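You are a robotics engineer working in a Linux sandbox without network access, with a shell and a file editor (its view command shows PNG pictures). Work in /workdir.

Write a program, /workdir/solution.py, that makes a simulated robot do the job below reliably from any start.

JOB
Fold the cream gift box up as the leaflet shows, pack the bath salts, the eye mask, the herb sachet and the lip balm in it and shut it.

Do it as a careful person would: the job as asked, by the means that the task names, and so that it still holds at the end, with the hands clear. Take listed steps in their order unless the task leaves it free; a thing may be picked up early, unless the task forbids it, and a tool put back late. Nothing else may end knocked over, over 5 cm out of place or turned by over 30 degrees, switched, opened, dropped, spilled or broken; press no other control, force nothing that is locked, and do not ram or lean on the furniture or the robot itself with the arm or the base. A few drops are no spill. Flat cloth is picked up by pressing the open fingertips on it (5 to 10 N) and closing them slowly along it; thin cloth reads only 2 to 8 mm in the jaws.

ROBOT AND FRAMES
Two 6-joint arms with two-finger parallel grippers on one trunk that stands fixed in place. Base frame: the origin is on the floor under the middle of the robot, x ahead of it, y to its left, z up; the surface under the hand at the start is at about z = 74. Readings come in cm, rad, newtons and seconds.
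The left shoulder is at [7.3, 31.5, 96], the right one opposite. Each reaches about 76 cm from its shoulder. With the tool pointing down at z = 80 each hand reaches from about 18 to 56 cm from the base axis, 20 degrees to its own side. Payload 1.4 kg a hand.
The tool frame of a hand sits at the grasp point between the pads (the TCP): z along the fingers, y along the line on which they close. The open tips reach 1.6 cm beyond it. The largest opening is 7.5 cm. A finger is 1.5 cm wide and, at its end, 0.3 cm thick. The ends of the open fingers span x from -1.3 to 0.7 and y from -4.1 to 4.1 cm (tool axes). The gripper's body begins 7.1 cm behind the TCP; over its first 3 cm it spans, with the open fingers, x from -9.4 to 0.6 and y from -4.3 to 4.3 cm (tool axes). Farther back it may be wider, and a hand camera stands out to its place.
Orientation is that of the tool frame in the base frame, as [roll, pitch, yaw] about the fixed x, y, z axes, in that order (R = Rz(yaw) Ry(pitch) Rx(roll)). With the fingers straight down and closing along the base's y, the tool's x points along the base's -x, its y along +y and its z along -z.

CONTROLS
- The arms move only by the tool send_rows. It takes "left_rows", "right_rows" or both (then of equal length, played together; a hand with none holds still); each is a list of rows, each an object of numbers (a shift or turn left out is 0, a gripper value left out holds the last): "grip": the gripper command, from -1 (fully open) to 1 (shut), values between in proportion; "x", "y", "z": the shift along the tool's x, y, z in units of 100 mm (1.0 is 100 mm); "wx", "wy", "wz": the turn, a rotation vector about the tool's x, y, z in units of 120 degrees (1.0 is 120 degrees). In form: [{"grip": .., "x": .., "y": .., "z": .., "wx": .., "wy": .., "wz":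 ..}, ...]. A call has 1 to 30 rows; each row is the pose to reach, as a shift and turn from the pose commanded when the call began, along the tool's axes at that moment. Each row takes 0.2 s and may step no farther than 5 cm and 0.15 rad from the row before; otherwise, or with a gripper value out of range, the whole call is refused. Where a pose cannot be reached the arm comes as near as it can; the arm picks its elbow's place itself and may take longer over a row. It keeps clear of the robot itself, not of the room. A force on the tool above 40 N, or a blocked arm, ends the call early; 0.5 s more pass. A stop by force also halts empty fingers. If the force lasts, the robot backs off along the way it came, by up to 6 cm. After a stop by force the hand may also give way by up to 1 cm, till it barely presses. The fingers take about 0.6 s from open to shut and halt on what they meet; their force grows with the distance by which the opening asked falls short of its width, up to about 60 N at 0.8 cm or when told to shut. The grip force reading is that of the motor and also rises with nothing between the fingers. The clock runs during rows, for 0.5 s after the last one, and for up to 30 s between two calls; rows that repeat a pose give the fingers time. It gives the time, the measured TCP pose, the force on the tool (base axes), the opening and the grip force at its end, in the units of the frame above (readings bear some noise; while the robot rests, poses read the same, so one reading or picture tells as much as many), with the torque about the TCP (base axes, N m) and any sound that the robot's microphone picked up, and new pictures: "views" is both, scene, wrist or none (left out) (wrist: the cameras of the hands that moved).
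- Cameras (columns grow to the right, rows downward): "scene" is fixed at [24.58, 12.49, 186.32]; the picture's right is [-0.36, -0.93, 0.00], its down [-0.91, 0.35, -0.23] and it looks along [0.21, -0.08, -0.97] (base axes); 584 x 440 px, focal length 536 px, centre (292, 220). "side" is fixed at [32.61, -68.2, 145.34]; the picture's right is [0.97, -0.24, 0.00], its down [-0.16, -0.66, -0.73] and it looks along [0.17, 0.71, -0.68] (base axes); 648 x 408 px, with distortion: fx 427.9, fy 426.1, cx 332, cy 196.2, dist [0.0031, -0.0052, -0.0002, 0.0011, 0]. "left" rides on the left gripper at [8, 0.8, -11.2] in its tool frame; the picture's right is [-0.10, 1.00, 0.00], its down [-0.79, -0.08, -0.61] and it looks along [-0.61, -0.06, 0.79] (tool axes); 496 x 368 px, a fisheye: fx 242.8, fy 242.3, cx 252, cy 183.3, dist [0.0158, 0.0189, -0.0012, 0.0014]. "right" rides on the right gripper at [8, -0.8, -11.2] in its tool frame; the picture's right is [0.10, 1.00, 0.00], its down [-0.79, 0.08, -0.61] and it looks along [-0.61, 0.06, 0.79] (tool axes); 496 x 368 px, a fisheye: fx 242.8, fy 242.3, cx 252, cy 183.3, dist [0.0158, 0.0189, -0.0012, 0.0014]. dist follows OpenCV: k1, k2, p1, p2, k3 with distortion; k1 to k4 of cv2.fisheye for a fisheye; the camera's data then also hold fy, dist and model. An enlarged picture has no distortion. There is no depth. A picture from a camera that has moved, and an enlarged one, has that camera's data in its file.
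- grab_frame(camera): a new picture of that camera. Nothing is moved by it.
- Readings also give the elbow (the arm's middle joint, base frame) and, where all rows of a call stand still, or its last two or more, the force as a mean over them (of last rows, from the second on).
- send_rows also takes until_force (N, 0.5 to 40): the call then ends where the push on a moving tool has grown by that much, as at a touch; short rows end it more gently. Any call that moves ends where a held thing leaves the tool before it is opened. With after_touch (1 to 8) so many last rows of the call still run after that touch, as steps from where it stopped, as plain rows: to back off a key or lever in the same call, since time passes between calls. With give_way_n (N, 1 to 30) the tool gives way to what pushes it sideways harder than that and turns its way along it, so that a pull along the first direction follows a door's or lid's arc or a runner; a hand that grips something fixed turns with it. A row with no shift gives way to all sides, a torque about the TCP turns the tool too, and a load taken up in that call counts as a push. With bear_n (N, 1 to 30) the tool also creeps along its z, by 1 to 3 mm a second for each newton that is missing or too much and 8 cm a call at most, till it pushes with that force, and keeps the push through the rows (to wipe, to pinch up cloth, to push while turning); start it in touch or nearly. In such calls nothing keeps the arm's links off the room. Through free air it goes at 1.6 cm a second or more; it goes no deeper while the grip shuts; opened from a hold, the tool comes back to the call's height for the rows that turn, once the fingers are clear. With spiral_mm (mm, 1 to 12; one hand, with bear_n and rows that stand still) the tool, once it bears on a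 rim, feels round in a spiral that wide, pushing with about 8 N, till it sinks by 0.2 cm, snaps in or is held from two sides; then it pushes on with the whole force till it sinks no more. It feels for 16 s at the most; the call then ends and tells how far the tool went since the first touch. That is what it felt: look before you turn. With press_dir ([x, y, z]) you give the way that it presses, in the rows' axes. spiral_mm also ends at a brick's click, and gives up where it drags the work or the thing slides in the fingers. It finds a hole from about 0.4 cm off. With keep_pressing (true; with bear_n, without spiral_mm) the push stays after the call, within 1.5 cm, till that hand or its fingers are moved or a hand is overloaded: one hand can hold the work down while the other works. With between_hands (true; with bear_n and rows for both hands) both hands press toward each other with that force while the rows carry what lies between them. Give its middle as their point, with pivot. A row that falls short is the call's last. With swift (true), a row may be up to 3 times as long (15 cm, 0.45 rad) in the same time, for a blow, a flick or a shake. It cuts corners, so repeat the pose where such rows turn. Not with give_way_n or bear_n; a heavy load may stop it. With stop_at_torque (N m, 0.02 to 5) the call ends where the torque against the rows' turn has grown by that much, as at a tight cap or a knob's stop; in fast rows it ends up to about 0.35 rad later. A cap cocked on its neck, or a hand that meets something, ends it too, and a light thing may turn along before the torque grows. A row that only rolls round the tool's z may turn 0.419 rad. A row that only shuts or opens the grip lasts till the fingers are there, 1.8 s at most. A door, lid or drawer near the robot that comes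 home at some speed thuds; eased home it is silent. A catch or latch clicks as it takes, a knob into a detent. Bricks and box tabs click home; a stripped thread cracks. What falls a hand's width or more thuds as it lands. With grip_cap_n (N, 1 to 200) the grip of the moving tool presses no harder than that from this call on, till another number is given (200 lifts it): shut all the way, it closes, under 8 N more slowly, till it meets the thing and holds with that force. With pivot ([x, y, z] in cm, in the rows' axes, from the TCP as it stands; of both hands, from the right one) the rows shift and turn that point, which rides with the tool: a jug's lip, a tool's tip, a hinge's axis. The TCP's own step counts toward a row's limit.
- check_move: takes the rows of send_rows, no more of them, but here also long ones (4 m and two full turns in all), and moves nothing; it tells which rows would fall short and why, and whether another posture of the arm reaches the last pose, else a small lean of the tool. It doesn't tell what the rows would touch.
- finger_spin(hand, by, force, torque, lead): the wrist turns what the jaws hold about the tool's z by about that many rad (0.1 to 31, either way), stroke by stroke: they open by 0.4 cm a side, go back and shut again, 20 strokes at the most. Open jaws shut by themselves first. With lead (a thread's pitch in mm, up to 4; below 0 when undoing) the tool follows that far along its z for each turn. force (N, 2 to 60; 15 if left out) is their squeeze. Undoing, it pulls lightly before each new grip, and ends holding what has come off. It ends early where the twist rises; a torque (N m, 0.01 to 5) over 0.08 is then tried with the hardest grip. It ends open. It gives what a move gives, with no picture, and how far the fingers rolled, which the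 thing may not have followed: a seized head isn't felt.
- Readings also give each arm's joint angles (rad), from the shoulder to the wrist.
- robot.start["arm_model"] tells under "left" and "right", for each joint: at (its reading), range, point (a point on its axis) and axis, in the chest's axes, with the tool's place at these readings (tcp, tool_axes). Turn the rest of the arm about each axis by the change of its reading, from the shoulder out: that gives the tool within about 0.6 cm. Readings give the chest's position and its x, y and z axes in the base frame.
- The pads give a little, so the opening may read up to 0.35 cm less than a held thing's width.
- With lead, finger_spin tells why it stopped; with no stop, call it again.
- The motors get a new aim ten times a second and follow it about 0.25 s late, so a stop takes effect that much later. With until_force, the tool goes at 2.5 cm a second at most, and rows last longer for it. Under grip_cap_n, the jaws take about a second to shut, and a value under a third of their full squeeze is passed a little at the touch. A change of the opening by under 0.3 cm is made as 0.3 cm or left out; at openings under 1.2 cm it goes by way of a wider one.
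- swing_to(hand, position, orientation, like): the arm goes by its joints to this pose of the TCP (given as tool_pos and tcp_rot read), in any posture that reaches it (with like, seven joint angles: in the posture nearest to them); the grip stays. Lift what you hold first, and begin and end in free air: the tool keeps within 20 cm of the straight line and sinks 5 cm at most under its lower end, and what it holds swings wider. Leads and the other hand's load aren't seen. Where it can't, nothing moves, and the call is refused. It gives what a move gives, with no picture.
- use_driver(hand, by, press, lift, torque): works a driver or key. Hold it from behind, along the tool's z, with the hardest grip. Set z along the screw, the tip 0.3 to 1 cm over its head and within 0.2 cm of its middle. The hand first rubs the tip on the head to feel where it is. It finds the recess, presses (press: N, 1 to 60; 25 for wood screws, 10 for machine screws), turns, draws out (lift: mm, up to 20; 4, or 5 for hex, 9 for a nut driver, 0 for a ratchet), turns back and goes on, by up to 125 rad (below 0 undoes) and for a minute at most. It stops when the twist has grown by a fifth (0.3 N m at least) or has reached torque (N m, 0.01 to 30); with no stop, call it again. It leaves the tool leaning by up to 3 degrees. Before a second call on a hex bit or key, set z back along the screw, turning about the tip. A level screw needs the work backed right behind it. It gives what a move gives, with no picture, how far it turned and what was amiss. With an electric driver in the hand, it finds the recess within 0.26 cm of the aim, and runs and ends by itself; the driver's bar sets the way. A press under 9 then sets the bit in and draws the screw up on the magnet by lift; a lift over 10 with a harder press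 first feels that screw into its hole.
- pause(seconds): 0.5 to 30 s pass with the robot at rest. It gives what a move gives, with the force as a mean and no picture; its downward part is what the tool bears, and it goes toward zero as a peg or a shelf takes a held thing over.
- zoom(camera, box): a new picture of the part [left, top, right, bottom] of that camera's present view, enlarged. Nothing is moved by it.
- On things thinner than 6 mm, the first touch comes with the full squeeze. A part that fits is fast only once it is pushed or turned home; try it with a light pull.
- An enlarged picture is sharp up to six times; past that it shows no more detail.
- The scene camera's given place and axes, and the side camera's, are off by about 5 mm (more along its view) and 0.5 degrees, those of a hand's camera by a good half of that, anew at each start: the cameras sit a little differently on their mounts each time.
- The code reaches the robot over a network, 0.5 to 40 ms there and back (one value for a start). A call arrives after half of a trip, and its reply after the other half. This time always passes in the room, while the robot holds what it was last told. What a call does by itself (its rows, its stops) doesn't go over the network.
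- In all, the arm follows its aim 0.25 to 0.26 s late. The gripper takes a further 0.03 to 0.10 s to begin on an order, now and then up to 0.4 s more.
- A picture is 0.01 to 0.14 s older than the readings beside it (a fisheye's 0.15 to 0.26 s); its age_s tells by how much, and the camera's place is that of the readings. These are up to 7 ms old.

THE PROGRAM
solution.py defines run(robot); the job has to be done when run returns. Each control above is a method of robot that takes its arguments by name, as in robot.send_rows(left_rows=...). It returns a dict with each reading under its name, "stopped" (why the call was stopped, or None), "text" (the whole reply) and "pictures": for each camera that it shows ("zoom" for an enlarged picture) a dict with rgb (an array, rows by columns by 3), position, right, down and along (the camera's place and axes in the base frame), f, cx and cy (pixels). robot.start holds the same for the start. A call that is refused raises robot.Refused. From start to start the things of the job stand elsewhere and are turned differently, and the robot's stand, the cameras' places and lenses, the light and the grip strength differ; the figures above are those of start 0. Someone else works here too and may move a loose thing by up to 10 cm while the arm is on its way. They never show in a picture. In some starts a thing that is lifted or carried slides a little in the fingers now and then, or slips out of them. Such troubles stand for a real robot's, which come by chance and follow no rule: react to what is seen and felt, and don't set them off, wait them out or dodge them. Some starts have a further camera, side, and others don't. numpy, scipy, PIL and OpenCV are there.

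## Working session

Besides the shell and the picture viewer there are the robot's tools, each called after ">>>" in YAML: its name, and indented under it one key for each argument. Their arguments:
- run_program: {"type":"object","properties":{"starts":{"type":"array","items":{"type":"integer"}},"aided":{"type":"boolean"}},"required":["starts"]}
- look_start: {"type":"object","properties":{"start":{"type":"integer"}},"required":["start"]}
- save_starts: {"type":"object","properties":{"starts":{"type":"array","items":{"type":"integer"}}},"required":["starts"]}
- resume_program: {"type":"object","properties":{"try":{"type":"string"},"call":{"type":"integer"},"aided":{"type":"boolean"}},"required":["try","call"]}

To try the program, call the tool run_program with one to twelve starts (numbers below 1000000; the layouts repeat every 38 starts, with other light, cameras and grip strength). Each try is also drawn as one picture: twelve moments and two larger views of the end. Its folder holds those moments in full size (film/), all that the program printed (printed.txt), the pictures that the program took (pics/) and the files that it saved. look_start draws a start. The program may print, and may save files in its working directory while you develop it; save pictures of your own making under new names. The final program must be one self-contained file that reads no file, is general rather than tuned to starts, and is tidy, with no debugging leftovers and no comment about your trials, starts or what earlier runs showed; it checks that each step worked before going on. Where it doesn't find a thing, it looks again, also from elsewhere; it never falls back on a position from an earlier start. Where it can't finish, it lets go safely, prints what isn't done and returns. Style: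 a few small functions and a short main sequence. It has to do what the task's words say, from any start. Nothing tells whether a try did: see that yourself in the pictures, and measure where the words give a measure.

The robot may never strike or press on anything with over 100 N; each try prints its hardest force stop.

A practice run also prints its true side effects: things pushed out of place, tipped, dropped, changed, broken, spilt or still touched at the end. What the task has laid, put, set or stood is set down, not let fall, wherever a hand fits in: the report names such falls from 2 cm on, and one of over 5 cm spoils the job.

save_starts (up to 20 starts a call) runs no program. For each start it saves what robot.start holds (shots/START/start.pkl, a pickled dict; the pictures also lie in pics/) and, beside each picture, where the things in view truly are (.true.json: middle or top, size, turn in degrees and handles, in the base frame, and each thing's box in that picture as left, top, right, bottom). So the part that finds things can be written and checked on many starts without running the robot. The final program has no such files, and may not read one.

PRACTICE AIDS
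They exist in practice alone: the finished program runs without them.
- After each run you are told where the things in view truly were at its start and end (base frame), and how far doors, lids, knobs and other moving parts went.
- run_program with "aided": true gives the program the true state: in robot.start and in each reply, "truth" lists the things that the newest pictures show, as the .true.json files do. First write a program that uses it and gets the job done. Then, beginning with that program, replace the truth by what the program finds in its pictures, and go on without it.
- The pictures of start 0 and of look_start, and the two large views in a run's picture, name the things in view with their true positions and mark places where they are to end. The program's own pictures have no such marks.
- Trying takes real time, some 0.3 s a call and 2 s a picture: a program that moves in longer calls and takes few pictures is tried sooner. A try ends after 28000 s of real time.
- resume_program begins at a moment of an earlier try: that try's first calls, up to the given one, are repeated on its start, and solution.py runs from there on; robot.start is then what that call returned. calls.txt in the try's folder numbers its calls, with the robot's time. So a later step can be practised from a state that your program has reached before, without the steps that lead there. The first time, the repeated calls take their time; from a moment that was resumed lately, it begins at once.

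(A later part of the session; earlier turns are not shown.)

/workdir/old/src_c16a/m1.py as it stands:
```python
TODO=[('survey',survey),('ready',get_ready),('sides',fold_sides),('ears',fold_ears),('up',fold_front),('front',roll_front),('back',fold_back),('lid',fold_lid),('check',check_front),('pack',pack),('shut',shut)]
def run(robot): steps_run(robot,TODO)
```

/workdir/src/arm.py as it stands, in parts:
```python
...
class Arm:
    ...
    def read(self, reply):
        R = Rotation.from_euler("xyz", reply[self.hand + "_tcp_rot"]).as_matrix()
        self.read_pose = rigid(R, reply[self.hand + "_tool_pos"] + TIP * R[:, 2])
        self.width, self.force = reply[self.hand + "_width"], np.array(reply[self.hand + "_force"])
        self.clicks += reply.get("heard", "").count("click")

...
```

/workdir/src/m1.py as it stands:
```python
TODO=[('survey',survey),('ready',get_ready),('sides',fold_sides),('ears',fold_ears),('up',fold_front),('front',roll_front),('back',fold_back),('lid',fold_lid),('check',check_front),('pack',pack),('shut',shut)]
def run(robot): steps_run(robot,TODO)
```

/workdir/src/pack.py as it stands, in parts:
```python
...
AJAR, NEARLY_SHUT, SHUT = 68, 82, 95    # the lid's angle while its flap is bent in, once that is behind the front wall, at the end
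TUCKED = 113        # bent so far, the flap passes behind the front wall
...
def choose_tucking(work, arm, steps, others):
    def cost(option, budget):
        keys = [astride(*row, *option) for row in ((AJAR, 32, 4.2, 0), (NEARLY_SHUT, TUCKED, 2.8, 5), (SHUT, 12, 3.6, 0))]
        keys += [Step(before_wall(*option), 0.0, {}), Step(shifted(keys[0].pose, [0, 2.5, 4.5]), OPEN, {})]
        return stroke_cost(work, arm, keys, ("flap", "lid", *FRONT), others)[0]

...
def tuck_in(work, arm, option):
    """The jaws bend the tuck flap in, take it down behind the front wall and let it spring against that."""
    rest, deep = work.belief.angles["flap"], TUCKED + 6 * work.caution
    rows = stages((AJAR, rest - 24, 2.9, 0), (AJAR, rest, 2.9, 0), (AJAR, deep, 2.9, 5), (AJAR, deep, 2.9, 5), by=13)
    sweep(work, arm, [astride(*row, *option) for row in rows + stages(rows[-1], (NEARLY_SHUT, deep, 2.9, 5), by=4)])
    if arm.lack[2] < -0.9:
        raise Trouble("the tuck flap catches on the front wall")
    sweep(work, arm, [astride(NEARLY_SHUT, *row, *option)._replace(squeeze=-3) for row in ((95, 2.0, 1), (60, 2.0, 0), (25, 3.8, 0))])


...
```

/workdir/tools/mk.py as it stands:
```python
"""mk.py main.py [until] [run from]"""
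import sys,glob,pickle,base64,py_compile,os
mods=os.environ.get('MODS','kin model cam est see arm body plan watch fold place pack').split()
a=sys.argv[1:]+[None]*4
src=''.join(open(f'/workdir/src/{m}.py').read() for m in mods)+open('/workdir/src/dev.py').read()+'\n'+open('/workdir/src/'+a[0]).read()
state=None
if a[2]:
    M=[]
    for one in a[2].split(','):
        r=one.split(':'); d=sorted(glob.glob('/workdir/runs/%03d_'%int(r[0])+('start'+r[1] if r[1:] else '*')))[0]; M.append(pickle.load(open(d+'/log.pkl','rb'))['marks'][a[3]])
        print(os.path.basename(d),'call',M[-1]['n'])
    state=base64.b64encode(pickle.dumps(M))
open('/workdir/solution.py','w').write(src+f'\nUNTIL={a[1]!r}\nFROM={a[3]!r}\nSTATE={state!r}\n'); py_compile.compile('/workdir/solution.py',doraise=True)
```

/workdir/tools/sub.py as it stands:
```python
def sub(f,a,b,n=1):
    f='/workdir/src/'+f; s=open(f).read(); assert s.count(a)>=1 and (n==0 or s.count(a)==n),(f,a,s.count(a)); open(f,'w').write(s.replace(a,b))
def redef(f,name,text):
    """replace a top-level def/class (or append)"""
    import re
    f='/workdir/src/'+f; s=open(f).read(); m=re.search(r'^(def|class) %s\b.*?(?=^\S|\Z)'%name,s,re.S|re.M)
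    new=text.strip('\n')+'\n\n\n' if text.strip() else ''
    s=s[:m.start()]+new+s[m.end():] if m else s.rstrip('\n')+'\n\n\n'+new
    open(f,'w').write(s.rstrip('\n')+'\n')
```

>>> resume_program:
  try: "099_start71"
  call: 666
  aided: true

```text
start 71: the program ran to its end; ended at 1350 s after 72 calls; force stops 0; side effects: none; picture: runs/101_start71/film.png
truly, at the start (base frame, cm): cream gift box middle [45.6, -23.3, 74.1], turned -176.0 degrees; bath salts middle [63.3, 19.8, 76.2], turned 69.0 degrees; cream gift box inside top [45.6, -23.5, 74.3], turned -176.0 degrees; eye mask middle [56.4, 23.2, 76.1], turned 64.0 degrees; herb sachet middle [42.5, 29.2, 76.1], turned 63.0 degrees; lip balm middle [49.3, 25.8, 76.2], turned 70.0 degrees; cream gift box right front ear middle [33.7, -13.6, 74.1], turned to -0.0 degrees (shut 90.0, open 0.0); cream gift box inner wall middle [44.4, -7.4, 74.1], turned to 0.0 degrees (shut 90.0, open 0.0); cream gift box wall top middle [44.6, -10.2, 74.1], turned to -0.0 degrees (shut 90.0, open 0.0); cream gift box front wall middle [44.8, -12.9, 74.1], turned to -0.0 degrees (shut 90.0, open 0.0); cream gift box right side middle [34.5, -24.1, 74.1], turned to 0.0 degrees (shut 90.0, open 0.0); cream gift box left front ear middle [55.9, -12.0, 74.1], turned to -0.0 degrees (shut 90.0, open 0.0); cream gift box right back ear middle [35.2, -34.4, 74.1], turned to 0.0 degrees (shut 90.0, open 0.0); cream gift box left side middle [56.6, -22.5, 74.1], turned to 0.0 degrees (shut 90.0, open 0.0); cream gift box back wall middle [46.3, -33.6, 74.1], turned to -0.0 degrees (shut 90.0, open 0.0); cream gift box left back ear middle [57.4, -32.8, 74.1], turned to 0.0 degrees (shut 90.0, open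 0.0)
truly, at the end (base frame, cm): cream gift box middle [42.2, -8.3, 74.1], turned 142.0 degrees; bath salts middle [46.9, -8.5, 75.3], turned -39.0 degrees; cream gift box inside top [42.1, -8.5, 74.3], turned 142.0 degrees; eye mask middle [36.9, -9.0, 75.2], turned -38.0 degrees; herb sachet middle [41.0, -3.6, 75.2], turned -38.0 degrees; lip balm middle [43.4, -14.1, 75.3], turned -40.0 degrees; cream gift box left back ear middle [42.2, -18.0, 76.6], turned to 89.4 degrees (shut 90.0, open 0.0); cream gift box back wall middle [37.3, -14.7, 76.6], turned to 87.6 degrees (shut 90.0, open 0.0); cream gift box right back ear middle [32.9, -10.7, 76.6], turned to 89.4 degrees (shut 90.0, open 0.0); gift board middle [52.8, 24.3, 74.6], turned 66.0 degrees; cream gift box lid middle [41.8, -8.9, 78.7], turned to 95.0 degrees (shut 90.0, open 0.0); cream gift box left lid wing middle [48.4, -13.8, 76.8], turned to 88.3 degrees (shut 90.0, open 0.0); cream gift box left side middle [49.0, -13.6, 76.6], turned to 89.7 degrees (shut 90.0, open 0.0)
truly, parts that move: cream gift box right front ear turns from 90 (shut) to 0 (open) degrees: -0 at the start, -0 to 89.6 on the way, 89.6 at the end; cream gift box inner wall turns from 90 (shut) to 0 (open) degrees: 0 at the start, 0 to 99.8 on the way, 99.8 at the end; cream gift box wall top turns from 90 (shut) to 0 (open) degrees: -0 at the start, -0 to 79.3 on the way, 79.2 at the end; cream gift box front wall turns from 90 (shut) to 0 (open) degrees: -0 at the start, -0 to 89.5 on the way, 89.5 at the end; cream gift box right side turns from 90 (shut) to 0 (open) degrees: 0 at the start, 0 to 89.7 on the way, 89.7 at the end; cream gift box left front ear turns from 90 (shut) to 0 (open) degrees: -0 at the start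, -0 to 89.9 on the way, 89.9 at the end; cream gift box right back ear turns from 90 (shut) to 0 (open) degrees: 0 at the start, 0 to 90 on the way, 89.4 at the end; cream gift box left side turns from 90 (shut) to 0 (open) degrees: 0 at the start, 0 to 89.7 on the way, 89.7 at the end
== shut 738 t=1350
```

```bash
cd /workdir; cut -c1-150 runs/101_start71/notes.txt | tail -n +26
```

```text
     696 84>78 48>58 [-2.06  6.63  7.41] lack [ 0.06  0.04 -0.11] F [ 0.  -0.4  5.3]
     697 87>81 49>60 [-2.06  6.18  7.3 ] lack [ 0.06  0.   -0.12] F [-0.  -0.5  5.4]
     698 91>85 50>63 [-2.03  5.62  7.05] lack [ 0.03  0.09 -0.03] F [ 0.  -0.5  5.7]
     702 87>89 68>67 90>60 [-1.94 -5.51 10.55] lack [-0.06 -0.25 -0.08] F [ 4.2 -5.1  2.2]
  locate 705 [0.91, 0.97] moved 0.4 left [-0.03  0.67 -0.25] off -0.0 0.0 -0.2 bE+=85(90) bE-=79(90) flap=65(60)
     707 87>90 68>60 90>60 [-2.04 -4.67 10.91] lack [ 0.04 -0.41 -0.59] F [0. 0. 0.]
     708 87>90 68>66 90>60 [-2.03 -5.18  9.73] lack [0.03 0.2  0.3 ] F [0.  1.8 0. ]
     709 87>90 68>66 90>62 [-2.01 -5.07  9.75] lack [0.01 0.24 0.02] F [0.  0.4 0.1]
     710 87>87 68>68 90>79 [-1.98 -4.25  9.68] lack [-0.02 -0.37 -0.13] F [-0.   0.   1.9]
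     711 87>87 68>70 90>88 [-1.88 -4.11  9.12] lack [-0.12 -0.26  0.26] F [-0.   0.7  3. ]
     712 87>85 68>73 90>104 [-1.87 -3.63  8.68] lack [-0.13 -0.45  0.57] F [-0.   0.2  4.1]
     713 87>85 68>73 90>122 [-1.8  -2.94  8.93] lack [-0.2  -0.86  0.27] F [ 0.  -0.6  5.3]
     714 87>85 68>73 90>122 [-1.76 -2.92  8.76] lack [-0.24 -0.87  0.44] F [-0.  -0.2  5.2]
     715 87>85 68>73 90>122 [-1.75 -2.91  8.75] lack [-0.25 -0.88  0.44] F [ 0.  -0.2  5.1]
     716 87>85 72>72 90>124 [-1.6  -2.66  8.29] lack [-0.4  -1.36  0.17] F [ 0.  -0.2  5.1]
     717 87>86 75>76 90>129 [-1.49 -2.72  7.5 ] lack [-0.51 -1.49  0.21] F [0.  0.7 5.1]
     718 87>86 78>79 90>129 [-1.46 -2.85  6.67] lack [-0.54 -1.5   0.27] F [0.  1.2 5. ]
     719 87>86 82>82 90>129 [-1.39 -2.91  6.  ] lack [-0.61 -1.53  0.18] F [-0.   1.2  4.9]
     720 87>90 82>81 90>109 [-1.29 -4.23  6.04] lack [-0.71 -0.62  0.59] F [0. 3. 1.]
     721 87>87 82>87 90>91 [-1.27 -5.53  5.98] lack [-0.73  0.15  0.93] F [0. 3. 0.]
     722 87>87 82>87 90>91 [-1.3  -6.35  6.12] lack [-0.7  -0.18  1.1 ] F [0. 3. 0.]
     723 87>88 95>95 90>85 [-1.31 -6.54  4.12] lack [-0.69 -0.14  0.18] F [ 0.   3.5 -0. ]
     725 87>88 95>95 90>85 [-1.37 -6.4   4.16] lack [ 0.06 -0.15 -0.04] F [ 4.6 -1.1  9.6]
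     727 87>88 95>95 90>85 [-3.06  9.75  9.79] lack [ 0.32 -0.22 -0.31] F [ 4.6 -1.1  9.6]
     729 87>88 95>95 90>85 [-0.18 -6.79 10.  ] lack [-0.02 -0.08 -0.11] F [ 4.5 -3.1 -1.8]
  cover 0.9946254
  locate 733 [0.92] moved 1.3 off -0.2 -0.3 -0.1 bE+=85(89) bE-=79(89) lid=71(95)
  locate 733 [0.93] moved 0.2 off -0.1 -0.2 0.1 bE+=85(89) bE-=79(89)
  locate 736 [0.84, 0.95] moved 0.1 right [-0.07  0.29  0.2 ] off -0.0 -0.1 0.1 bE+=85(89) bE-=80(89)
  locate 736 [0.85, 0.95] moved 0.0 right [0.   0.03 0.02] off -0.0 -0.1 0.0 bE+=85(89) bE-=80(89)
  locate 738 [0.92, 0.4] moved 0.0 right [0.06 0.   0.01] off -0.0 -0.1 -0.0 bE+=85(89) bE-=81(89) lid=73(95) flap=89(85)
  locate 738 [0.95, 0.95] moved 0.1 right [ 0.08 -0.    0.  ] off -0.0 -0.1 0.1 bE+=85(89) bE-=81(89) flap=89(85)
  look 738 expected lid=92 | off -0.0 -0.1 0.1 bE+=85(89) bE-=81(89) lid=96(95) flap=89(85)
== shut 738 t=1350
  == real 150 cpu 5 [ 42.16  -8.4  142.13] off -0.0 -0.1 0.1 bE+=85(89) bE-=81(89) flap=89(85) | fE+=90 inner=100 top=79 f=90 s+=90 fE-=90 bE+=89 s-=9
```

```bash
cd /workdir && export OMP_NUM_THREADS=1 OPENBLAS_NUM_THREADS=1; python3 - <<'EOF'
exec(open('/workdir/tools/sub.py').read())
sub('pack.py','(AJAR, deep, 2.9, 5), (AJAR, deep, 2.9, 5), by=13)','(AJAR, deep - 15, 2.9, 3.3), (AJAR, deep, 2.9, 3.3), by=13)')
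sub('pack.py','(NEARLY_SHUT, deep, 2.9, 5), by=4)','(NEARLY_SHUT, deep, 2.9, 2.5), by=4)')
sub('pack.py','(NEARLY_SHUT, TUCKED, 2.8, 5)','(NEARLY_SHUT, TUCKED, 2.9, 4)')
EOF
python3 tools/mk.py m1.py
```

```text
(no output)
```

>>> run_program:
  starts: [382,385,386,387,389,392,395,397,398,399,400,401]
  aided: true

```text
start 382: the program ran to its end; ended at 1497 s after 862 calls; force stops 0; side effects: none; picture: runs/102_start382/film.png
truly, at the start (base frame, cm): cream gift box middle [36.0, -15.1, 74.1], turned -164.0 degrees; bath salts middle [57.3, 29.4, 76.2], turned 161.0 degrees; cream gift box inside top [36.0, -15.3, 74.3], turned -164.0 degrees; eye mask middle [54.2, 22.5, 76.1], turned 156.0 degrees; herb sachet middle [48.6, 8.4, 76.1], turned 155.0 degrees; lip balm middle [51.7, 15.3, 76.2], turned 162.0 degrees; cream gift box right front ear middle [22.4, -8.1, 74.1], turned to -0.0 degrees (shut 90.0, open 0.0); cream gift box front wall middle [33.1, -5.1, 74.1], turned to -0.0 degrees (shut 90.0, open 0.0); cream gift box wall top middle [32.3, -2.5, 74.1], turned to -0.0 degrees (shut 90.0, open 0.0); cream gift box right side middle [25.3, -18.2, 74.1], turned to 0.0 degrees (shut 90.0, open 0.0); gift board middle [53.1, 18.8, 74.6], turned 158.0 degrees; cream gift box inner wall middle [31.6, 0.2, 74.1], turned to 0.0 degrees (shut 90.0, open 0.0); cream gift box left front ear middle [43.7, -2.0, 74.1], turned to -0.0 degrees (shut 90.0, open 0.0); cream gift box right back ear middle [28.2, -28.1, 74.1], turned to 0.0 degrees (shut 90.0, open 0.0); cream gift box back wall middle [38.8, -25.1, 74.1], turned to -0.0 degrees (shut 90.0, open 0.0); cream gift box left side middle [46.7, -12.0, 74.1], turned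 to 0.0 degrees (shut 90.0, open 0.0)
truly, at the end (base frame, cm): cream gift box middle [46.2, -8.7, 74.1], turned 162.0 degrees; bath salts middle [49.9, -6.8, 75.3], turned 163.0 degrees; cream gift box inside top [46.1, -8.8, 74.3], turned 162.0 degrees; eye mask middle [40.9, -11.1, 75.2], turned 162.0 degrees; herb sachet middle [43.1, -4.9, 75.2], turned 162.0 degrees; lip balm middle [48.6, -13.2, 75.3], turned 162.0 degrees; cream gift box right back ear middle [38.2, -14.0, 76.6], turned to 89.4 degrees (shut 90.0, open 0.0); cream gift box back wall middle [43.7, -16.3, 76.6], turned to 87.5 degrees (shut 90.0, open 0.0); cream gift box left back ear middle [49.4, -17.7, 76.6], turned to 89.4 degrees (shut 90.0, open 0.0); cream gift box lid middle [46.0, -9.3, 78.8], turned to 94.4 degrees (shut 90.0, open 0.0); cream gift box right lid wing middle [38.2, -6.5, 76.9], turned to 88.2 degrees (shut 90.0, open 0.0); gift board middle [53.4, 20.0, 74.6], turned 157.0 degrees; cream gift box right side middle [38.0, -6.0, 76.6], turned to 89.7 degrees (shut 90.0, open 0.0)
truly, parts that move: cream gift box right front ear turns from 90 (shut) to 0 (open) degrees: -0 at the start, -3.8 to 150.7 on the way, 89.6 at the end; cream gift box front wall turns from 90 (shut) to 0 (open) degrees: -0 at the start, -2.1 to 90.5 on the way, 89.5 at the end; cream gift box wall top turns from 90 (shut) to 0 (open) degrees: -0 at the start, -0.2 to 81 on the way, 80.3 at the end; cream gift box right side turns from 90 (shut) to 0 (open) degrees: 0 at the start, 0 to 136.3 on the way, 89.7 at the end; cream gift box inner wall turns from 90 (shut) to 0 (open) degrees: 0 at the start, 0 to 120.6 on the way, 98.8 at the end; cream gift box left front ear turns from 90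 (shut) to 0 (open) degrees: -0 at the start, -6.3 to 138.5 on the way, 89.6 at the end; cream gift box right back ear turns from 90 (shut) to 0 (open) degrees: 0 at the start, -3.7 to 152.9 on the way, 89.4 at the end; cream gift box back wall turns from 90 (shut) to 0 (open) degrees: -0 at the start, -4.5 to 90.6 on the way, 87.5 at the end
== survey 0 t=0
== ready 29 t=51
== sides 190 t=302
== ears 327 t=581
Taking it up again: a move was stopped: row 1 (row 1: the arm would meet the other arm; short by 0.7 cm and 0.07 rad)
== up 404 t=717
== front 465 t=814
== back 535 t=952
== lid 610 t=1107
== check 610 t=1107
== pack 729 t=1253
Taking it up again: the tuck flap catches on the front wall
Taking it up again: the box has been moved
Taking it up again: the hands find no room for it
TROUBLE the hands find no room for it
== trouble 862 t=1497

start 385: the program ran to its end; ended at 1549 s after 890 calls; force stops 0; side effects: gift box front is still touched; picture: runs/102_start385/film.png
truly, at the start (base frame, cm): cream gift box middle [42.7, -17.0, 74.1], turned 142.0 degrees; bath salts middle [56.5, 17.0, 76.2], turned 76.0 degrees; cream gift box inside top [42.5, -17.2, 74.3], turned 142.0 degrees; eye mask middle [49.3, 19.6, 76.1], turned 71.0 degrees; herb sachet middle [34.8, 24.0, 76.1], turned 70.0 degrees; lip balm middle [41.9, 21.4, 76.2], turned 77.0 degrees; gift board middle [45.6, 20.3, 74.6], turned 73.0 degrees; cream gift box right back ear middle [27.5, -18.3, 74.1], turned to 0.0 degrees (shut 90.0, open 0.0); cream gift box right side middle [33.9, -10.1, 74.1], turned to 0.0 degrees (shut 90.0, open 0.0); cream gift box right front ear middle [40.5, -1.9, 74.1], turned to -0.0 degrees (shut 90.0, open 0.0); cream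 gift box right lid wing middle [22.0, -26.9, 74.1], turned to 0.0 degrees (shut 90.0, open 0.0); cream gift box back wall middle [36.2, -25.2, 74.1], turned to -0.0 degrees (shut 90.0, open 0.0); cream gift box lid middle [30.1, -32.9, 74.1], turned to -0.0 degrees (shut 90.0, open 0.0); cream gift box inner wall middle [52.5, -4.6, 74.1], turned to 0.0 degrees (shut 90.0, open 0.0); cream gift box front wall middle [49.1, -8.9, 74.1], turned to -0.0 degrees (shut 90.0, open 0.0); cream gift box wall top middle [50.8, -6.7, 74.1], turned to -0.0 degrees (shut 90.0, open 0.0)
truly, at the end (base frame, cm): cream gift box middle [36.0, -12.6, 74.1], turned 178.0 degrees; bath salts middle [32.1, -17.1, 75.3], turned 0.0 degrees; cream gift box inside top [36.0, -12.8, 74.3], turned 178.0 degrees; eye mask middle [40.0, -10.0, 75.2], turned 174.0 degrees; herb sachet middle [32.5, -9.9, 75.2], turned 178.0 degrees; lip balm middle [40.1, -17.0, 75.3], turned 178.0 degrees; cream gift box back wall middle [35.8, -20.6, 76.6], turned to 87.6 degrees (shut 90.0, open 0.0); cream gift box wall top middle [36.2, -5.0, 79.1], turned to 78.7 degrees (shut 90.0, open 0.0); cream gift box inner wall middle [36.2, -5.4, 76.8], turned to 100.3 degrees (shut 90.0, open 0.0); cream gift box lid flap middle [36.2, -5.9, 76.4], turned to 84.8 degrees (shut 90.0, open 0.0); cream gift box front wall middle [36.3, -4.7, 76.6], turned to 89.6 degrees (shut 90.0, open 0.0); cream gift box lid middle [36.0, -13.3, 78.7], turned to 94.9 degrees (shut 90.0, open 0.0); cream gift box right back ear middle [29.9, -20.0, 76.6], turned to 89.4 degrees (shut 90.0, open 0.0); cream gift box right front ear middle [30.5, -4.9, 76.6], turned to 89.6 degrees (shut 90.0, open 0.0); cream gift box left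 back ear middle [41.7, -20.4, 76.6], turned to 89.4 degrees (shut 90.0, open 0.0); cream gift box left front ear middle [42.0, -5.2, 76.6], turned to 89.6 degrees (shut 90.0, open 0.0)
truly, parts that move: cream gift box right back ear turns from 90 (shut) to 0 (open) degrees: 0 at the start, -5.5 to 142.7 on the way, 89.4 at the end; cream gift box right side turns from 90 (shut) to 0 (open) degrees: 0 at the start, 0 to 137.2 on the way, 89.7 at the end; cream gift box right front ear turns from 90 (shut) to 0 (open) degrees: -0 at the start, -5.5 to 152.8 on the way, 89.6 at the end; cream gift box right lid wing turns from 90 (shut) to 0 (open) degrees: 0 at the start, 0 to 152.1 on the way, 88 at the end; cream gift box back wall turns from 90 (shut) to 0 (open) degrees: -0 at the start, -1.7 to 90.5 on the way, 87.6 at the end; cream gift box lid turns from 90 (shut) to 0 (open) degrees: -0 at the start, -0.5 to 95 on the way, 94.9 at the end; cream gift box inner wall turns from 90 (shut) to 0 (open) degrees: 0 at the start, 0 to 124.2 on the way, 100.3 at the end; cream gift box front wall turns from 90 (shut) to 0 (open) degrees: -0 at the start, -4.9 to 90.6 on the way, 89.6 at the end
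== survey 0 t=0
== ready 29 t=49
== sides 148 t=229
== ears 287 t=524
== up 340 t=614
== front 397 t=708
== back 464 t=835
== lid 543 t=1005
== check 543 t=1005
== pack 654 t=1161
Taking it up again: the tuck flap catches on the front wall
Taking it up again: the tuck flap catches on the front wall
Taking it up again: the tuck flap catches on the front wall
TROUBLE the tuck flap catches on the front wall
== trouble 890 t=1549

start 386: the program ran to its end; ended at 1282 s after 742 calls; force stops 0; side effects: none; picture: runs/102_start386/film.png
truly, at the start (base frame, cm): cream gift box middle [40.0, -19.8, 74.1], turned 164.0 degrees; bath salts middle [53.9, 15.9, 76.2], turned 100.0 degrees; cream gift box inside top [39.9, -20.0, 74.3], turned 164.0 degrees; eye mask middle [46.4, 15.4, 76.1], turned 95.0 degrees; herb sachet middle [31.3, 13.4, 76.1], turned 94.0 degrees; lip balm middle [38.9, 14.0, 76.2], turned 101.0 degrees; gift board middle [42.6, 14.5, 74.6], turned 97.0 degrees; cream gift box right side middle [29.3, -16.8, 74.1], turned to 0.0 degrees (shut 90.0, open 0.0); cream gift box right front ear middle [32.2, -6.7, 74.1], turned to -0.0 degrees (shut 90.0, open 0.0); cream gift box right back ear middle [26.5, -26.7, 74.1], turned to 0.0 degrees (shut 90.0, open 0.0); cream gift box inner wall middle [44.3, -4.5, 74.1], turned to 0.0 degrees (shut 90.0, open 0.0); cream gift box front wall middle [42.8, -9.8, 74.1], turned to -0.0 degrees (shut 90.0, open 0.0); cream gift box back wall middle [37.1, -29.8, 74.1], turned to -0.0 degrees (shut 90.0, open 0.0); cream gift box wall top middle [43.6, -7.1, 74.1], turned to -0.0 degrees (shut 90.0, open 0.0); cream gift box right lid wing middle [24.6, -36.8, 74.1], turned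 to 0.0 degrees (shut 90.0, open 0.0); cream gift box left side middle [50.7, -22.9, 74.1], turned to 0.0 degrees (shut 90.0, open 0.0)
truly, at the end (base frame, cm): cream gift box middle [39.2, -8.9, 74.1], turned 179.0 degrees; bath salts middle [35.1, -6.1, 75.3], turned 179.0 degrees; cream gift box inside top [39.2, -9.1, 74.3], turned 179.0 degrees; eye mask middle [35.1, -12.7, 75.2], turned 179.0 degrees; herb sachet middle [42.6, -6.3, 75.2], turned -1.0 degrees; lip balm middle [42.7, -13.0, 75.3], turned -1.0 degrees; cream gift box right back ear middle [33.2, -16.4, 76.6], turned to 89.4 degrees (shut 90.0, open 0.0); cream gift box back wall middle [39.1, -16.9, 76.6], turned to 87.6 degrees (shut 90.0, open 0.0); cream gift box left back ear middle [45.0, -16.5, 76.6], turned to 89.4 degrees (shut 90.0, open 0.0); gift board middle [42.6, 14.5, 74.6], turned 97.0 degrees; cream gift box right lid wing middle [30.9, -9.3, 76.8], turned to 87.9 degrees (shut 90.0, open 0.0); cream gift box right side middle [30.5, -8.8, 76.6], turned to 89.7 degrees (shut 90.0, open 0.0); cream gift box lid middle [39.2, -9.6, 78.7], turned to 95.0 degrees (shut 90.0, open 0.0); cream gift box left lid wing middle [47.4, -9.5, 76.8], turned to 87.9 degrees (shut 90.0, open 0.0); cream gift box left side middle [47.8, -9.0, 76.6], turned to 89.7 degrees (shut 90.0, open 0.0)
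truly, parts that move: cream gift box right side turns from 90 (shut) to 0 (open) degrees: 0 at the start, 0 to 138.1 on the way, 89.7 at the end; cream gift box right front ear turns from 90 (shut) to 0 (open) degrees: -0 at the start, -7.4 to 148.9 on the way, 89.6 at the end; cream gift box right back ear turns from 90 (shut) to 0 (open) degrees: 0 at the start, -7.4 to 149.9 on the way, 89.4 at the end; cream gift box inner wall turns from 90 (shut) to 0 (open) degrees: 0 at the start, 0 to 128.4 on the way, 106.7 at the end; cream gift box front wall turns from 90 (shut) to 0 (open) degrees: -0 at the start, -2.7 to 91.6 on the way, 89.7 at the end; cream gift box back wall turns from 90 (shut) to 0 (open) degrees: -0 at the start, -1.7 to 90.5 on the way, 87.6 at the end; cream gift box wall top turns from 90 (shut) to 0 (open) degrees: -0 at the start, -0.3 to 79.9 on the way, 72.1 at the end; cream gift box right lid wing turns from 90 (shut) to 0 (open) degrees: 0 at the start, 0 to 146.9 on the way, 87.9 at the end
== survey 0 t=0
== ready 29 t=50
== sides 168 t=266
== ears 279 t=501
== up 335 t=593
== front 396 t=686
== back 464 t=820
== lid 542 t=980
== check 542 t=980
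== pack 655 t=1144
== shut 742 t=1282

start 387: the program ran to its end; ended at 1392 s after 830 calls; force stops 0; side effects: none; picture: runs/102_start387/film.png
truly, at the start (base frame, cm): cream gift box middle [51.0, -16.0, 74.1], turned 176.0 degrees; bath salts middle [51.1, 16.9, 76.2], turned -62.0 degrees; cream gift box inside top [51.0, -16.2, 74.3], turned 176.0 degrees; eye mask middle [58.2, 19.8, 76.1], turned -67.0 degrees; herb sachet middle [71.9, 26.2, 76.1], turned -68.0 degrees; lip balm middle [64.9, 23.4, 76.2], turned -61.0 degrees; cream gift box right front ear middle [40.7, -4.7, 74.1], turned to -0.0 degrees (shut 90.0, open 0.0); cream gift box right side middle [40.0, -15.2, 74.1], turned to 0.0 degrees (shut 90.0, open 0.0); cream gift box right back ear middle [39.2, -25.5, 74.1], turned to 0.0 degrees (shut 90.0, open 0.0); cream gift box front wall middle [51.8, -5.6, 74.1], turned to -0.0 degrees (shut 90.0, open 0.0); cream gift box wall top middle [52.0, -2.9, 74.1], turned to -0.0 degrees (shut 90.0, open 0.0); cream gift box inner wall middle [52.2, -0.1, 74.1], turned to 0.0 degrees (shut 90.0, open 0.0); gift board middle [61.4, 21.7, 74.6], turned -65.0 degrees; cream gift box back wall middle [50.3, -26.3, 74.1], turned to -0.0 degrees (shut 90.0, open 0.0); cream gift box right lid wing middle [39.5, -35.8, 74.1], turned to 0.0 degrees (shut 90.0, open 0.0); cream gift box left front ear middle [62.9, -6.3, 74.1], turned to -0.0 degrees (shut 90.0, open 0.0)
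truly, at the end (base frame, cm): cream gift box middle [37.6, -8.8, 74.1], turned 179.0 degrees; bath salts middle [33.8, -5.5, 75.3], turned -1.0 degrees; cream gift box inside top [37.6, -9.0, 74.3], turned 179.0 degrees; eye mask middle [40.4, -12.7, 75.2], turned 2.0 degrees; herb sachet middle [33.2, -12.5, 75.2], turned -2.0 degrees; lip balm middle [41.8, -6.1, 75.3], turned -3.0 degrees; cream gift box right back ear middle [31.5, -16.3, 76.6], turned to 89.4 degrees (shut 90.0, open 0.0); cream gift box back wall middle [37.4, -16.8, 76.6], turned to 87.6 degrees (shut 90.0, open 0.0); cream gift box left back ear middle [43.3, -16.5, 76.6], turned to 89.4 degrees (shut 90.0, open 0.0); cream gift box right lid wing middle [29.3, -9.1, 76.8], turned to 87.9 degrees (shut 90.0, open 0.0); cream gift box right side middle [28.9, -8.6, 76.6], turned to 89.7 degrees (shut 90.0, open 0.0); cream gift box lid middle [37.5, -9.5, 78.7], turned to 95.0 degrees (shut 90.0, open 0.0); cream gift box left lid wing middle [45.8, -9.5, 76.8], turned to 88.1 degrees (shut 90.0, open 0.0); cream gift box left side middle [46.2, -9.0, 76.6], turned to 89.7 degrees (shut 90.0, open 0.0)
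truly, parts that move: cream gift box right front ear turns from 90 (shut) to 0 (open) degrees: -0 at the start, -5 to 152.6 on the way, 89.6 at the end; cream gift box right side turns from 90 (shut) to 0 (open) degrees: 0 at the start, 0 to 136.9 on the way, 89.7 at the end; cream gift box right back ear turns from 90 (shut) to 0 (open) degrees: 0 at the start, -5 to 149.5 on the way, 89.4 at the end; cream gift box front wall turns from 90 (shut) to 0 (open) degrees: -0 at the start, -5.5 to 90.6 on the way, 89.5 at the end; cream gift box wall top turns from 90 (shut) to 0 (open) degrees: -0 at the start, -0.3 to 80.9 on the way, 80.6 at the end; cream gift box inner wall turns from 90 (shut) to 0 (open) degrees: 0 at the start, 0 to 123 on the way, 98.4 at the end; cream gift box back wall turns from 90 (shut) to 0 (open) degrees: -0 at the start, -1.7 to 90.5 on the way, 87.6 at the end; cream gift box right lid wing turns from 90 (shut) to 0 (open) degrees: 0 at the start, 0 to 148.7 on the way, 87.9 at the end
== survey 0 t=0
== ready 29 t=48
== sides 194 t=287
== ears 313 t=535
Taking it up again: a move was stopped: row 1 (row 1: the arm would meet the other arm; short by 0.6 cm and 0.052 rad)
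== up 406 t=697
== front 468 t=796
== back 535 t=931
== lid 607 t=1078
== check 607 t=1078
== pack 742 t=1255
== shut 830 t=1392

start 389: the program ran to its end; ended at 1212 s after 723 calls; force stops 0; side effects: none; picture: runs/102_start389/film.png
truly, at the start (base frame, cm): cream gift box middle [49.5, -14.8, 74.1], turned -143.0 degrees; bath salts middle [50.3, 33.1, 76.2], turned -176.0 degrees; cream gift box inside top [49.6, -14.9, 74.3], turned -143.0 degrees; eye mask middle [50.0, 25.5, 76.1], turned 179.0 degrees; herb sachet middle [50.2, 10.3, 76.1], turned 178.0 degrees; lip balm middle [50.5, 17.9, 76.2], turned -175.0 degrees; cream gift box right front ear middle [34.3, -13.1, 74.1], turned to -0.0 degrees (shut 90.0, open 0.0); cream gift box inner wall middle [39.9, -2.1, 74.1], turned to 0.0 degrees (shut 90.0, open 0.0); cream gift box wall top middle [41.6, -4.3, 74.1], turned to -0.0 degrees (shut 90.0, open 0.0); cream gift box front wall middle [43.3, -6.5, 74.1], turned to -0.0 degrees (shut 90.0, open 0.0); cream gift box right side middle [40.7, -21.5, 74.1], turned to 0.0 degrees (shut 90.0, open 0.0); cream gift box left front ear middle [52.0, 0.3, 74.1], turned to -0.0 degrees (shut 90.0, open 0.0); cream gift box right back ear middle [46.9, -29.7, 74.1], turned to 0.0 degrees (shut 90.0, open 0.0); cream gift box left side middle [58.4, -8.1, 74.1], turned to 0.0 degrees (shut 90.0, open 0.0); cream gift box back wall middle [55.8, -23.1, 74.1], turned to -0.0 degrees (shut 90.0, open 0.0); gift board middle [50.5, 21.7, 74.6], turned -179.0 degrees
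truly, at the end (base frame, cm): cream gift box middle [37.9, -8.4, 74.1], turned 176.0 degrees; bath salts middle [41.7, -5.5, 75.3], turned 175.0 degrees; cream gift box inside top [37.8, -8.6, 74.3], turned 176.0 degrees; eye mask middle [33.5, -11.8, 75.2], turned 176.0 degrees; herb sachet middle [34.1, -5.1, 75.2], turned 175.0 degrees; lip balm middle [41.1, -12.5, 75.3], turned 174.0 degrees; cream gift box right back ear middle [31.4, -15.5, 76.6], turned to 89.4 degrees (shut 90.0, open 0.0); cream gift box back wall middle [37.3, -16.4, 76.6], turned to 87.6 degrees (shut 90.0, open 0.0); cream gift box left back ear middle [43.2, -16.4, 76.6], turned to 89.4 degrees (shut 90.0, open 0.0); gift board middle [50.5, 21.6, 74.6], turned -179.0 degrees; cream gift box right lid wing middle [29.6, -8.3, 76.8], turned to 87.9 degrees (shut 90.0, open 0.0); cream gift box lid middle [37.8, -9.1, 78.7], turned to 95.0 degrees (shut 90.0, open 0.0); cream gift box right side middle [29.2, -7.8, 76.6], turned to 89.7 degrees (shut 90.0, open 0.0); cream gift box left lid wing middle [46.1, -9.5, 76.8], turned to 88.2 degrees (shut 90.0, open 0.0); cream gift box left side middle [46.5, -9.0, 76.6], turned to 89.7 degrees (shut 90.0, open 0.0)
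truly, parts that move: cream gift box right front ear turns from 90 (shut) to 0 (open) degrees: -0 at the start, -6.5 to 150.4 on the way, 89.6 at the end; cream gift box inner wall turns from 90 (shut) to 0 (open) degrees: 0 at the start, 0 to 122.9 on the way, 98.3 at the end; cream gift box wall top turns from 90 (shut) to 0 (open) degrees: -0 at the start, -0 to 81.2 on the way, 80.8 at the end; cream gift box front wall turns from 90 (shut) to 0 (open) degrees: -0 at the start, -2 to 90.6 on the way, 89.5 at the end; cream gift box right side turns from 90 (shut) to 0 (open) degrees: 0 at the start, 0 to 137.7 on the way, 89.7 at the end; cream gift box left front ear turns from 90 (shut) to 0 (open) degrees: -0 at the start, -27 to 132.3 on the way, 89.6 at the end; cream gift box right back ear turns from 90 (shut) to 0 (open) degrees: 0 at the start, -6.5 to 149.7 on the way, 89.4 at the end; cream gift box left side turns from 90 (shut) to 0 (open) degrees: 0 at the start, 0 to 146 on the way, 89.7 at the end
== survey 0 t=0
== ready 29 t=49
== sides 156 t=219
== ears 272 t=470
== up 328 t=562
== front 391 t=659
== back 458 t=781
== lid 532 t=942
== check 532 t=942
== pack 635 t=1071
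== shut 723 t=1212

start 392: the program ran to its end; ended at 1262 s after 718 calls; force stops 0; side effects: none; picture: runs/102_start392/film.png
truly, at the start (base frame, cm): cream gift box middle [45.4, -19.2, 74.1], turned 169.0 degrees; bath salts middle [37.4, 13.2, 76.2], turned -76.0 degrees; cream gift box inside top [45.4, -19.4, 74.3], turned 169.0 degrees; eye mask middle [44.9, 14.3, 76.1], turned -81.0 degrees; herb sachet middle [59.9, 17.2, 76.1], turned -82.0 degrees; lip balm middle [52.3, 16.1, 76.2], turned -75.0 degrees; gift board middle [48.6, 15.4, 74.6], turned -79.0 degrees; cream gift box right front ear middle [36.4, -6.9, 74.1], turned to -0.0 degrees (shut 90.0, open 0.0); cream gift box right side middle [34.5, -17.2, 74.1], turned to 0.0 degrees (shut 90.0, open 0.0); cream gift box right back ear middle [32.6, -27.3, 74.1], turned to 0.0 degrees (shut 90.0, open 0.0); cream gift box inner wall middle [48.3, -3.6, 74.1], turned to 0.0 degrees (shut 90.0, open 0.0); cream gift box front wall middle [47.3, -9.0, 74.1], turned to -0.0 degrees (shut 90.0, open 0.0); cream gift box wall top middle [47.8, -6.3, 74.1], turned to -0.0 degrees (shut 90.0, open 0.0); cream gift box back wall middle [43.5, -29.4, 74.1], turned to -0.0 degrees (shut 90.0, open 0.0); cream gift box right lid wing middle [31.7, -37.6, 74.1], turned to 0.0 degrees (shut 90.0, open 0.0); cream gift box left front ear middle [58.2, -10.9, 74.1], turned to -0.0 degrees (shut 90.0, open 0.0)
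truly, at the end (base frame, cm): cream gift box middle [45.1, -7.4, 74.1], turned 147.0 degrees; bath salts middle [43.5, -2.8, 75.3], turned -34.0 degrees; cream gift box inside top [45.0, -7.5, 74.3], turned 147.0 degrees; eye mask middle [39.4, -8.4, 75.2], turned -34.0 degrees; herb sachet middle [49.5, -6.7, 75.2], turned -35.0 degrees; lip balm middle [46.0, -12.6, 75.3], turned -34.0 degrees; cream gift box back wall middle [40.7, -14.1, 76.6], turned to 87.6 degrees (shut 90.0, open 0.0); cream gift box left back ear middle [45.9, -17.0, 76.6], turned to 89.4 degrees (shut 90.0, open 0.0); cream gift box right back ear middle [36.0, -10.5, 76.6], turned to 89.4 degrees (shut 90.0, open 0.0); gift board middle [48.6, 15.4, 74.6], turned -79.0 degrees; cream gift box lid middle [44.7, -8.0, 78.7], turned to 95.0 degrees (shut 90.0, open 0.0); cream gift box left lid wing middle [51.7, -12.3, 76.8], turned to 88.7 degrees (shut 90.0, open 0.0); cream gift box left side middle [52.3, -12.1, 76.6], turned to 89.7 degrees (shut 90.0, open 0.0); cream gift box right lid wing middle [37.9, -3.2, 76.8], turned to 88.2 degrees (shut 90.0, open 0.0)
truly, parts that move: cream gift box right front ear turns from 90 (shut) to 0 (open) degrees: -0 at the start, -11.3 to 151.4 on the way, 89.6 at the end; cream gift box right side turns from 90 (shut) to 0 (open) degrees: 0 at the start, 0 to 140 on the way, 89.7 at the end; cream gift box right back ear turns from 90 (shut) to 0 (open) degrees: 0 at the start, -11.3 to 147.3 on the way, 89.4 at the end; cream gift box inner wall turns from 90 (shut) to 0 (open) degrees: 0 at the start, 0 to 124.2 on the way, 97.2 at the end; cream gift box front wall turns from 90 (shut) to 0 (open) degrees: -0 at the start, -4.4 to 90.6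 on the way, 89.5 at the end; cream gift box wall top turns from 90 (shut) to 0 (open) degrees: -0 at the start, -0.2 to 82.1 on the way, 81.9 at the end; cream gift box back wall turns from 90 (shut) to 0 (open) degrees: -0 at the start, -3.9 to 90.5 on the way, 87.6 at the end; cream gift box right lid wing turns from 90 (shut) to 0 (open) degrees: 0 at the start, 0 to 152.8 on the way, 88.2 at the end
== survey 0 t=0
== ready 29 t=49
== sides 147 t=236
== ears 262 t=478
== up 329 t=606
== front 397 t=719
== back 462 t=842
== lid 536 t=1004
== check 536 t=1004
== pack 646 t=1147
== shut 718 t=1262

start 395: the program ran to its end; ended at 1529 s after 842 calls; force stops 0; side effects: gift box on the floor; picture: runs/102_start395/film.png
truly, at the start (base frame, cm): cream gift box middle [41.4, -5.7, 74.1], turned 175.0 degrees; bath salts middle [44.3, 23.8, 76.2], turned -63.0 degrees; cream gift box inside top [41.4, -5.8, 74.3], turned 175.0 degrees; eye mask middle [51.4, 26.5, 76.1], turned -68.0 degrees; herb sachet middle [65.3, 32.7, 76.1], turned -69.0 degrees; lip balm middle [58.2, 29.9, 76.2], turned -62.0 degrees; cream gift box right side middle [30.3, -4.8, 74.1], turned to -0.0 degrees (shut 90.0, open 0.0); cream gift box right front ear middle [31.2, 5.7, 74.1], turned to -0.0 degrees (shut 90.0, open 0.0); cream gift box right back ear middle [29.5, -15.1, 74.1], turned to 0.0 degrees (shut 90.0, open 0.0); cream gift box front wall middle [42.2, 4.7, 74.1], turned to -0.0 degrees (shut 90.0, open 0.0); cream gift box wall top middle [42.4, 7.5, 74.1], turned to -0.0 degrees (shut 90.0, open 0.0); cream gift box inner wall middle [42.7, 10.2, 74.1], turned to 0.0 degrees (shut 90.0, open 0.0); cream gift box back wall middle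 [40.6, -16.0, 74.1], turned to -0.0 degrees (shut 90.0, open 0.0); cream gift box right lid wing middle [29.7, -25.3, 74.1], turned to 0.0 degrees (shut 90.0, open 0.0); cream gift box left side middle [52.5, -6.5, 74.1], turned to 0.0 degrees (shut 90.0, open 0.0); cream gift box left front ear middle [53.3, 3.9, 74.1], turned to -0.0 degrees (shut 90.0, open 0.0)
truly, at the end (base frame, cm): cream gift box middle [31.0, -35.6, 0.1], turned 24.0 degrees; bath salts middle [32.6, -30.4, 1.3], turned -151.0 degrees; eye mask middle [31.4, -38.9, 1.2], turned 114.0 degrees; herb sachet middle [25.7, -35.3, 2.5], turned -152.0 degrees; lip balm middle [24.7, -32.5, 1.3], turned -158.0 degrees; gift board middle [54.8, 28.4, 74.6], turned -66.0 degrees
truly, parts that move: cream gift box right side turns from 90 (shut) to 0 (open) degrees: -0 at the start, -0 to 137 on the way, 91.6 at the end; cream gift box right front ear turns from 90 (shut) to 0 (open) degrees: -0 at the start, -5.2 to 148.9 on the way, 89.6 at the end; cream gift box right back ear turns from 90 (shut) to 0 (open) degrees: 0 at the start, -5.1 to 150 on the way, 89.5 at the end; cream gift box front wall turns from 90 (shut) to 0 (open) degrees: -0 at the start, -3.3 to 90.6 on the way, 89.5 at the end; cream gift box wall top turns from 90 (shut) to 0 (open) degrees: -0 at the start, -0.2 to 81.8 on the way, 81.8 at the end; cream gift box inner wall turns from 90 (shut) to 0 (open) degrees: 0 at the start, 0 to 123.6 on the way, 98.1 at the end; cream gift box back wall turns from 90 (shut) to 0 (open) degrees: -0 at the start, -1.6 to 90.5 on the way, 87.6 at the end; cream gift box right lid wing turns from 90 (shut) to 0 (open) degrees: 0 at the start, -0.4 to 151.8 on the way, 88.1 at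 the end
== survey 0 t=0
== ready 29 t=52
== sides 164 t=253
== ears 280 t=513
== up 351 t=642
== front 412 t=740
== back 478 t=864
== lid 554 t=1038
== check 554 t=1038
== pack 683 t=1222
Taking it up again: the tuck flap catches on the front wall
Taking it up again: the hands find no room for it
Taking it up again: the box has been moved
TROUBLE the box has been moved
== trouble 842 t=1529

start 397: the program ran to its end; ended at 1629 s after 922 calls; force stops 0; side effects: none; picture: runs/102_start397/film.png
truly, at the start (base frame, cm): cream gift box middle [38.4, -18.6, 74.1], turned -159.0 degrees; bath salts middle [35.7, 18.9, 76.2], turned -98.0 degrees; cream gift box inside top [38.5, -18.8, 74.3], turned -159.0 degrees; eye mask middle [43.1, 17.1, 76.1], turned -103.0 degrees; herb sachet middle [58.0, 14.1, 76.1], turned -104.0 degrees; lip balm middle [50.7, 16.0, 76.2], turned -97.0 degrees; gift board middle [46.9, 16.7, 74.6], turned -101.0 degrees; cream gift box front wall middle [34.7, -8.9, 74.1], turned to -0.0 degrees (shut 90.0, open 0.0); cream gift box right front ear middle [24.3, -12.7, 74.1], turned to -0.0 degrees (shut 90.0, open 0.0); cream gift box wall top middle [33.7, -6.3, 74.1], turned to -0.0 degrees (shut 90.0, open 0.0); cream gift box inner wall middle [32.8, -3.8, 74.1], turned to 0.0 degrees (shut 90.0, open 0.0); cream gift box right side middle [28.0, -22.6, 74.1], turned to 0.0 degrees (shut 90.0, open 0.0); cream gift box left front ear middle [45.1, -4.9, 74.1], turned to -0.0 degrees (shut 90.0, open 0.0); cream gift box left side middle [48.8, -14.7, 74.1], turned to 0.0 degrees (shut 90.0, open 0.0); cream gift box back wall middle [42.1, -28.3, 74.1], turned to -0.0 degrees (shut 90.0, open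 0.0); cream gift box right back ear middle [31.7, -32.2, 74.1], turned to 0.0 degrees (shut 90.0, open 0.0)
truly, at the end (base frame, cm): cream gift box middle [56.2, -12.8, 74.1], turned 162.0 degrees; bath salts middle [52.3, -9.1, 75.3], turned -18.0 degrees; cream gift box inside top [56.2, -12.9, 74.3], turned 162.0 degrees; herb sachet middle [50.1, -15.6, 75.2], turned 161.0 degrees; cream gift box right back ear middle [48.3, -18.2, 76.5], turned to 89.5 degrees (shut 90.0, open 0.0); cream gift box right lid wing middle [48.2, -10.7, 76.9], turned to 88.1 degrees (shut 90.0, open 0.0); cream gift box right side middle [48.0, -10.1, 76.6], turned to 91.6 degrees (shut 90.0, open 0.0); cream gift box back wall middle [53.7, -20.4, 76.6], turned to 87.5 degrees (shut 90.0, open 0.0); cream gift box lid middle [56.0, -13.5, 78.8], turned to 94.4 degrees (shut 90.0, open 0.0); cream gift box right front ear middle [53.2, -3.8, 76.5], turned to 89.6 degrees (shut 90.0, open 0.0); cream gift box left back ear middle [59.5, -21.8, 76.6], turned to 89.4 degrees (shut 90.0, open 0.0); cream gift box lid flap middle [58.3, -6.3, 76.5], turned to 85.3 degrees (shut 90.0, open 0.0); cream gift box wall top middle [58.5, -5.5, 79.1], turned to 79.9 degrees (shut 90.0, open 0.0); cream gift box inner wall middle [58.4, -5.9, 76.8], turned to 99.2 degrees (shut 90.0, open 0.0); cream gift box front wall middle [58.6, -5.2, 76.6], turned to 89.5 degrees (shut 90.0, open 0.0); cream gift box left lid wing middle [63.9, -15.8, 76.9], turned to 88.5 degrees (shut 90.0, open 0.0)
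truly, parts that move: cream gift box front wall turns from 90 (shut) to 0 (open) degrees: -0 at the start, -0.7 to 90.6 on the way, 89.5 at the end; cream gift box right front ear turns from 90 (shut) to 0 (open) degrees: -0 at the start, -4.4 to 152.9 on the way, 89.6 at the end; cream gift box wall top turns from 90 (shut) to 0 (open) degrees: -0 at the start, -0.2 to 80.6 on the way, 79.9 at the end; cream gift box inner wall turns from 90 (shut) to 0 (open) degrees: 0 at the start, 0 to 128.4 on the way, 99.2 at the end; cream gift box right side turns from 90 (shut) to 0 (open) degrees: 0 at the start, 0 to 136.7 on the way, 91.6 at the end; cream gift box left front ear turns from 90 (shut) to 0 (open) degrees: -0 at the start, -5.3 to 145.4 on the way, 89.6 at the end; cream gift box left side turns from 90 (shut) to 0 (open) degrees: 0 at the start, 0 to 137.1 on the way, 89.7 at the end; cream gift box back wall turns from 90 (shut) to 0 (open) degrees: -0 at the start, -1.7 to 90.5 on the way, 87.5 at the end
== survey 0 t=0
== ready 29 t=49
== sides 189 t=312
== ears 302 t=556
Taking it up again: a move was stopped: row 2 (row 2: the arm would meet the other arm; short by 0.8 cm and 0.087 rad)
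== up 379 t=696
== front 438 t=793
Taking it up again: a move was stopped: row 5 (row 5: the arm would meet the other arm; short by 0.3 cm and 0.035 rad)
== back 551 t=1003
== lid 630 t=1176
== check 630 t=1176
== pack 743 t=1330
Taking it up again: the tuck flap catches on the front wall
Taking it up again: the tuck flap catches on the front wall
Taking it up again: the box has been moved
TROUBLE the box has been moved
== trouble 921 t=1629

start 398: the program ran to its end; ended at 1221 s after 713 calls; force stops 0; side effects: none; picture: runs/102_start398/film.png
truly, at the start (base frame, cm): cream gift box middle [46.5, -20.6, 74.1], turned -165.0 degrees; bath salts middle [61.2, 27.7, 76.2], turned 175.0 degrees; cream gift box inside top [46.6, -20.8, 74.3], turned -165.0 degrees; eye mask middle [59.7, 20.2, 76.1], turned 170.0 degrees; herb sachet middle [57.4, 5.2, 76.1], turned 169.0 degrees; lip balm middle [58.9, 12.7, 76.2], turned 176.0 degrees; cream gift box right front ear middle [33.0, -13.5, 74.1], turned to -0.0 degrees (shut 90.0, open 0.0); cream gift box inner wall middle [42.3, -5.3, 74.1], turned to 0.0 degrees (shut 90.0, open 0.0); cream gift box wall top middle [43.0, -8.0, 74.1], turned to -0.0 degrees (shut 90.0, open 0.0); cream gift box front wall middle [43.7, -10.6, 74.1], turned to -0.0 degrees (shut 90.0, open 0.0); cream gift box right side middle [35.8, -23.6, 74.1], turned to 0.0 degrees (shut 90.0, open 0.0); cream gift box left front ear middle [54.4, -7.6, 74.1], turned to -0.0 degrees (shut 90.0, open 0.0); cream gift box right back ear middle [38.6, -33.6, 74.1], turned to 0.0 degrees (shut 90.0, open 0.0); cream gift box left side middle [57.2, -17.7, 74.1], turned to 0.0 degrees (shut 90.0, open 0.0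); cream gift box back wall middle [49.3, -30.6, 74.1], turned to -0.0 degrees (shut 90.0, open 0.0); gift board middle [59.5, 16.4, 74.6], turned 172.0 degrees
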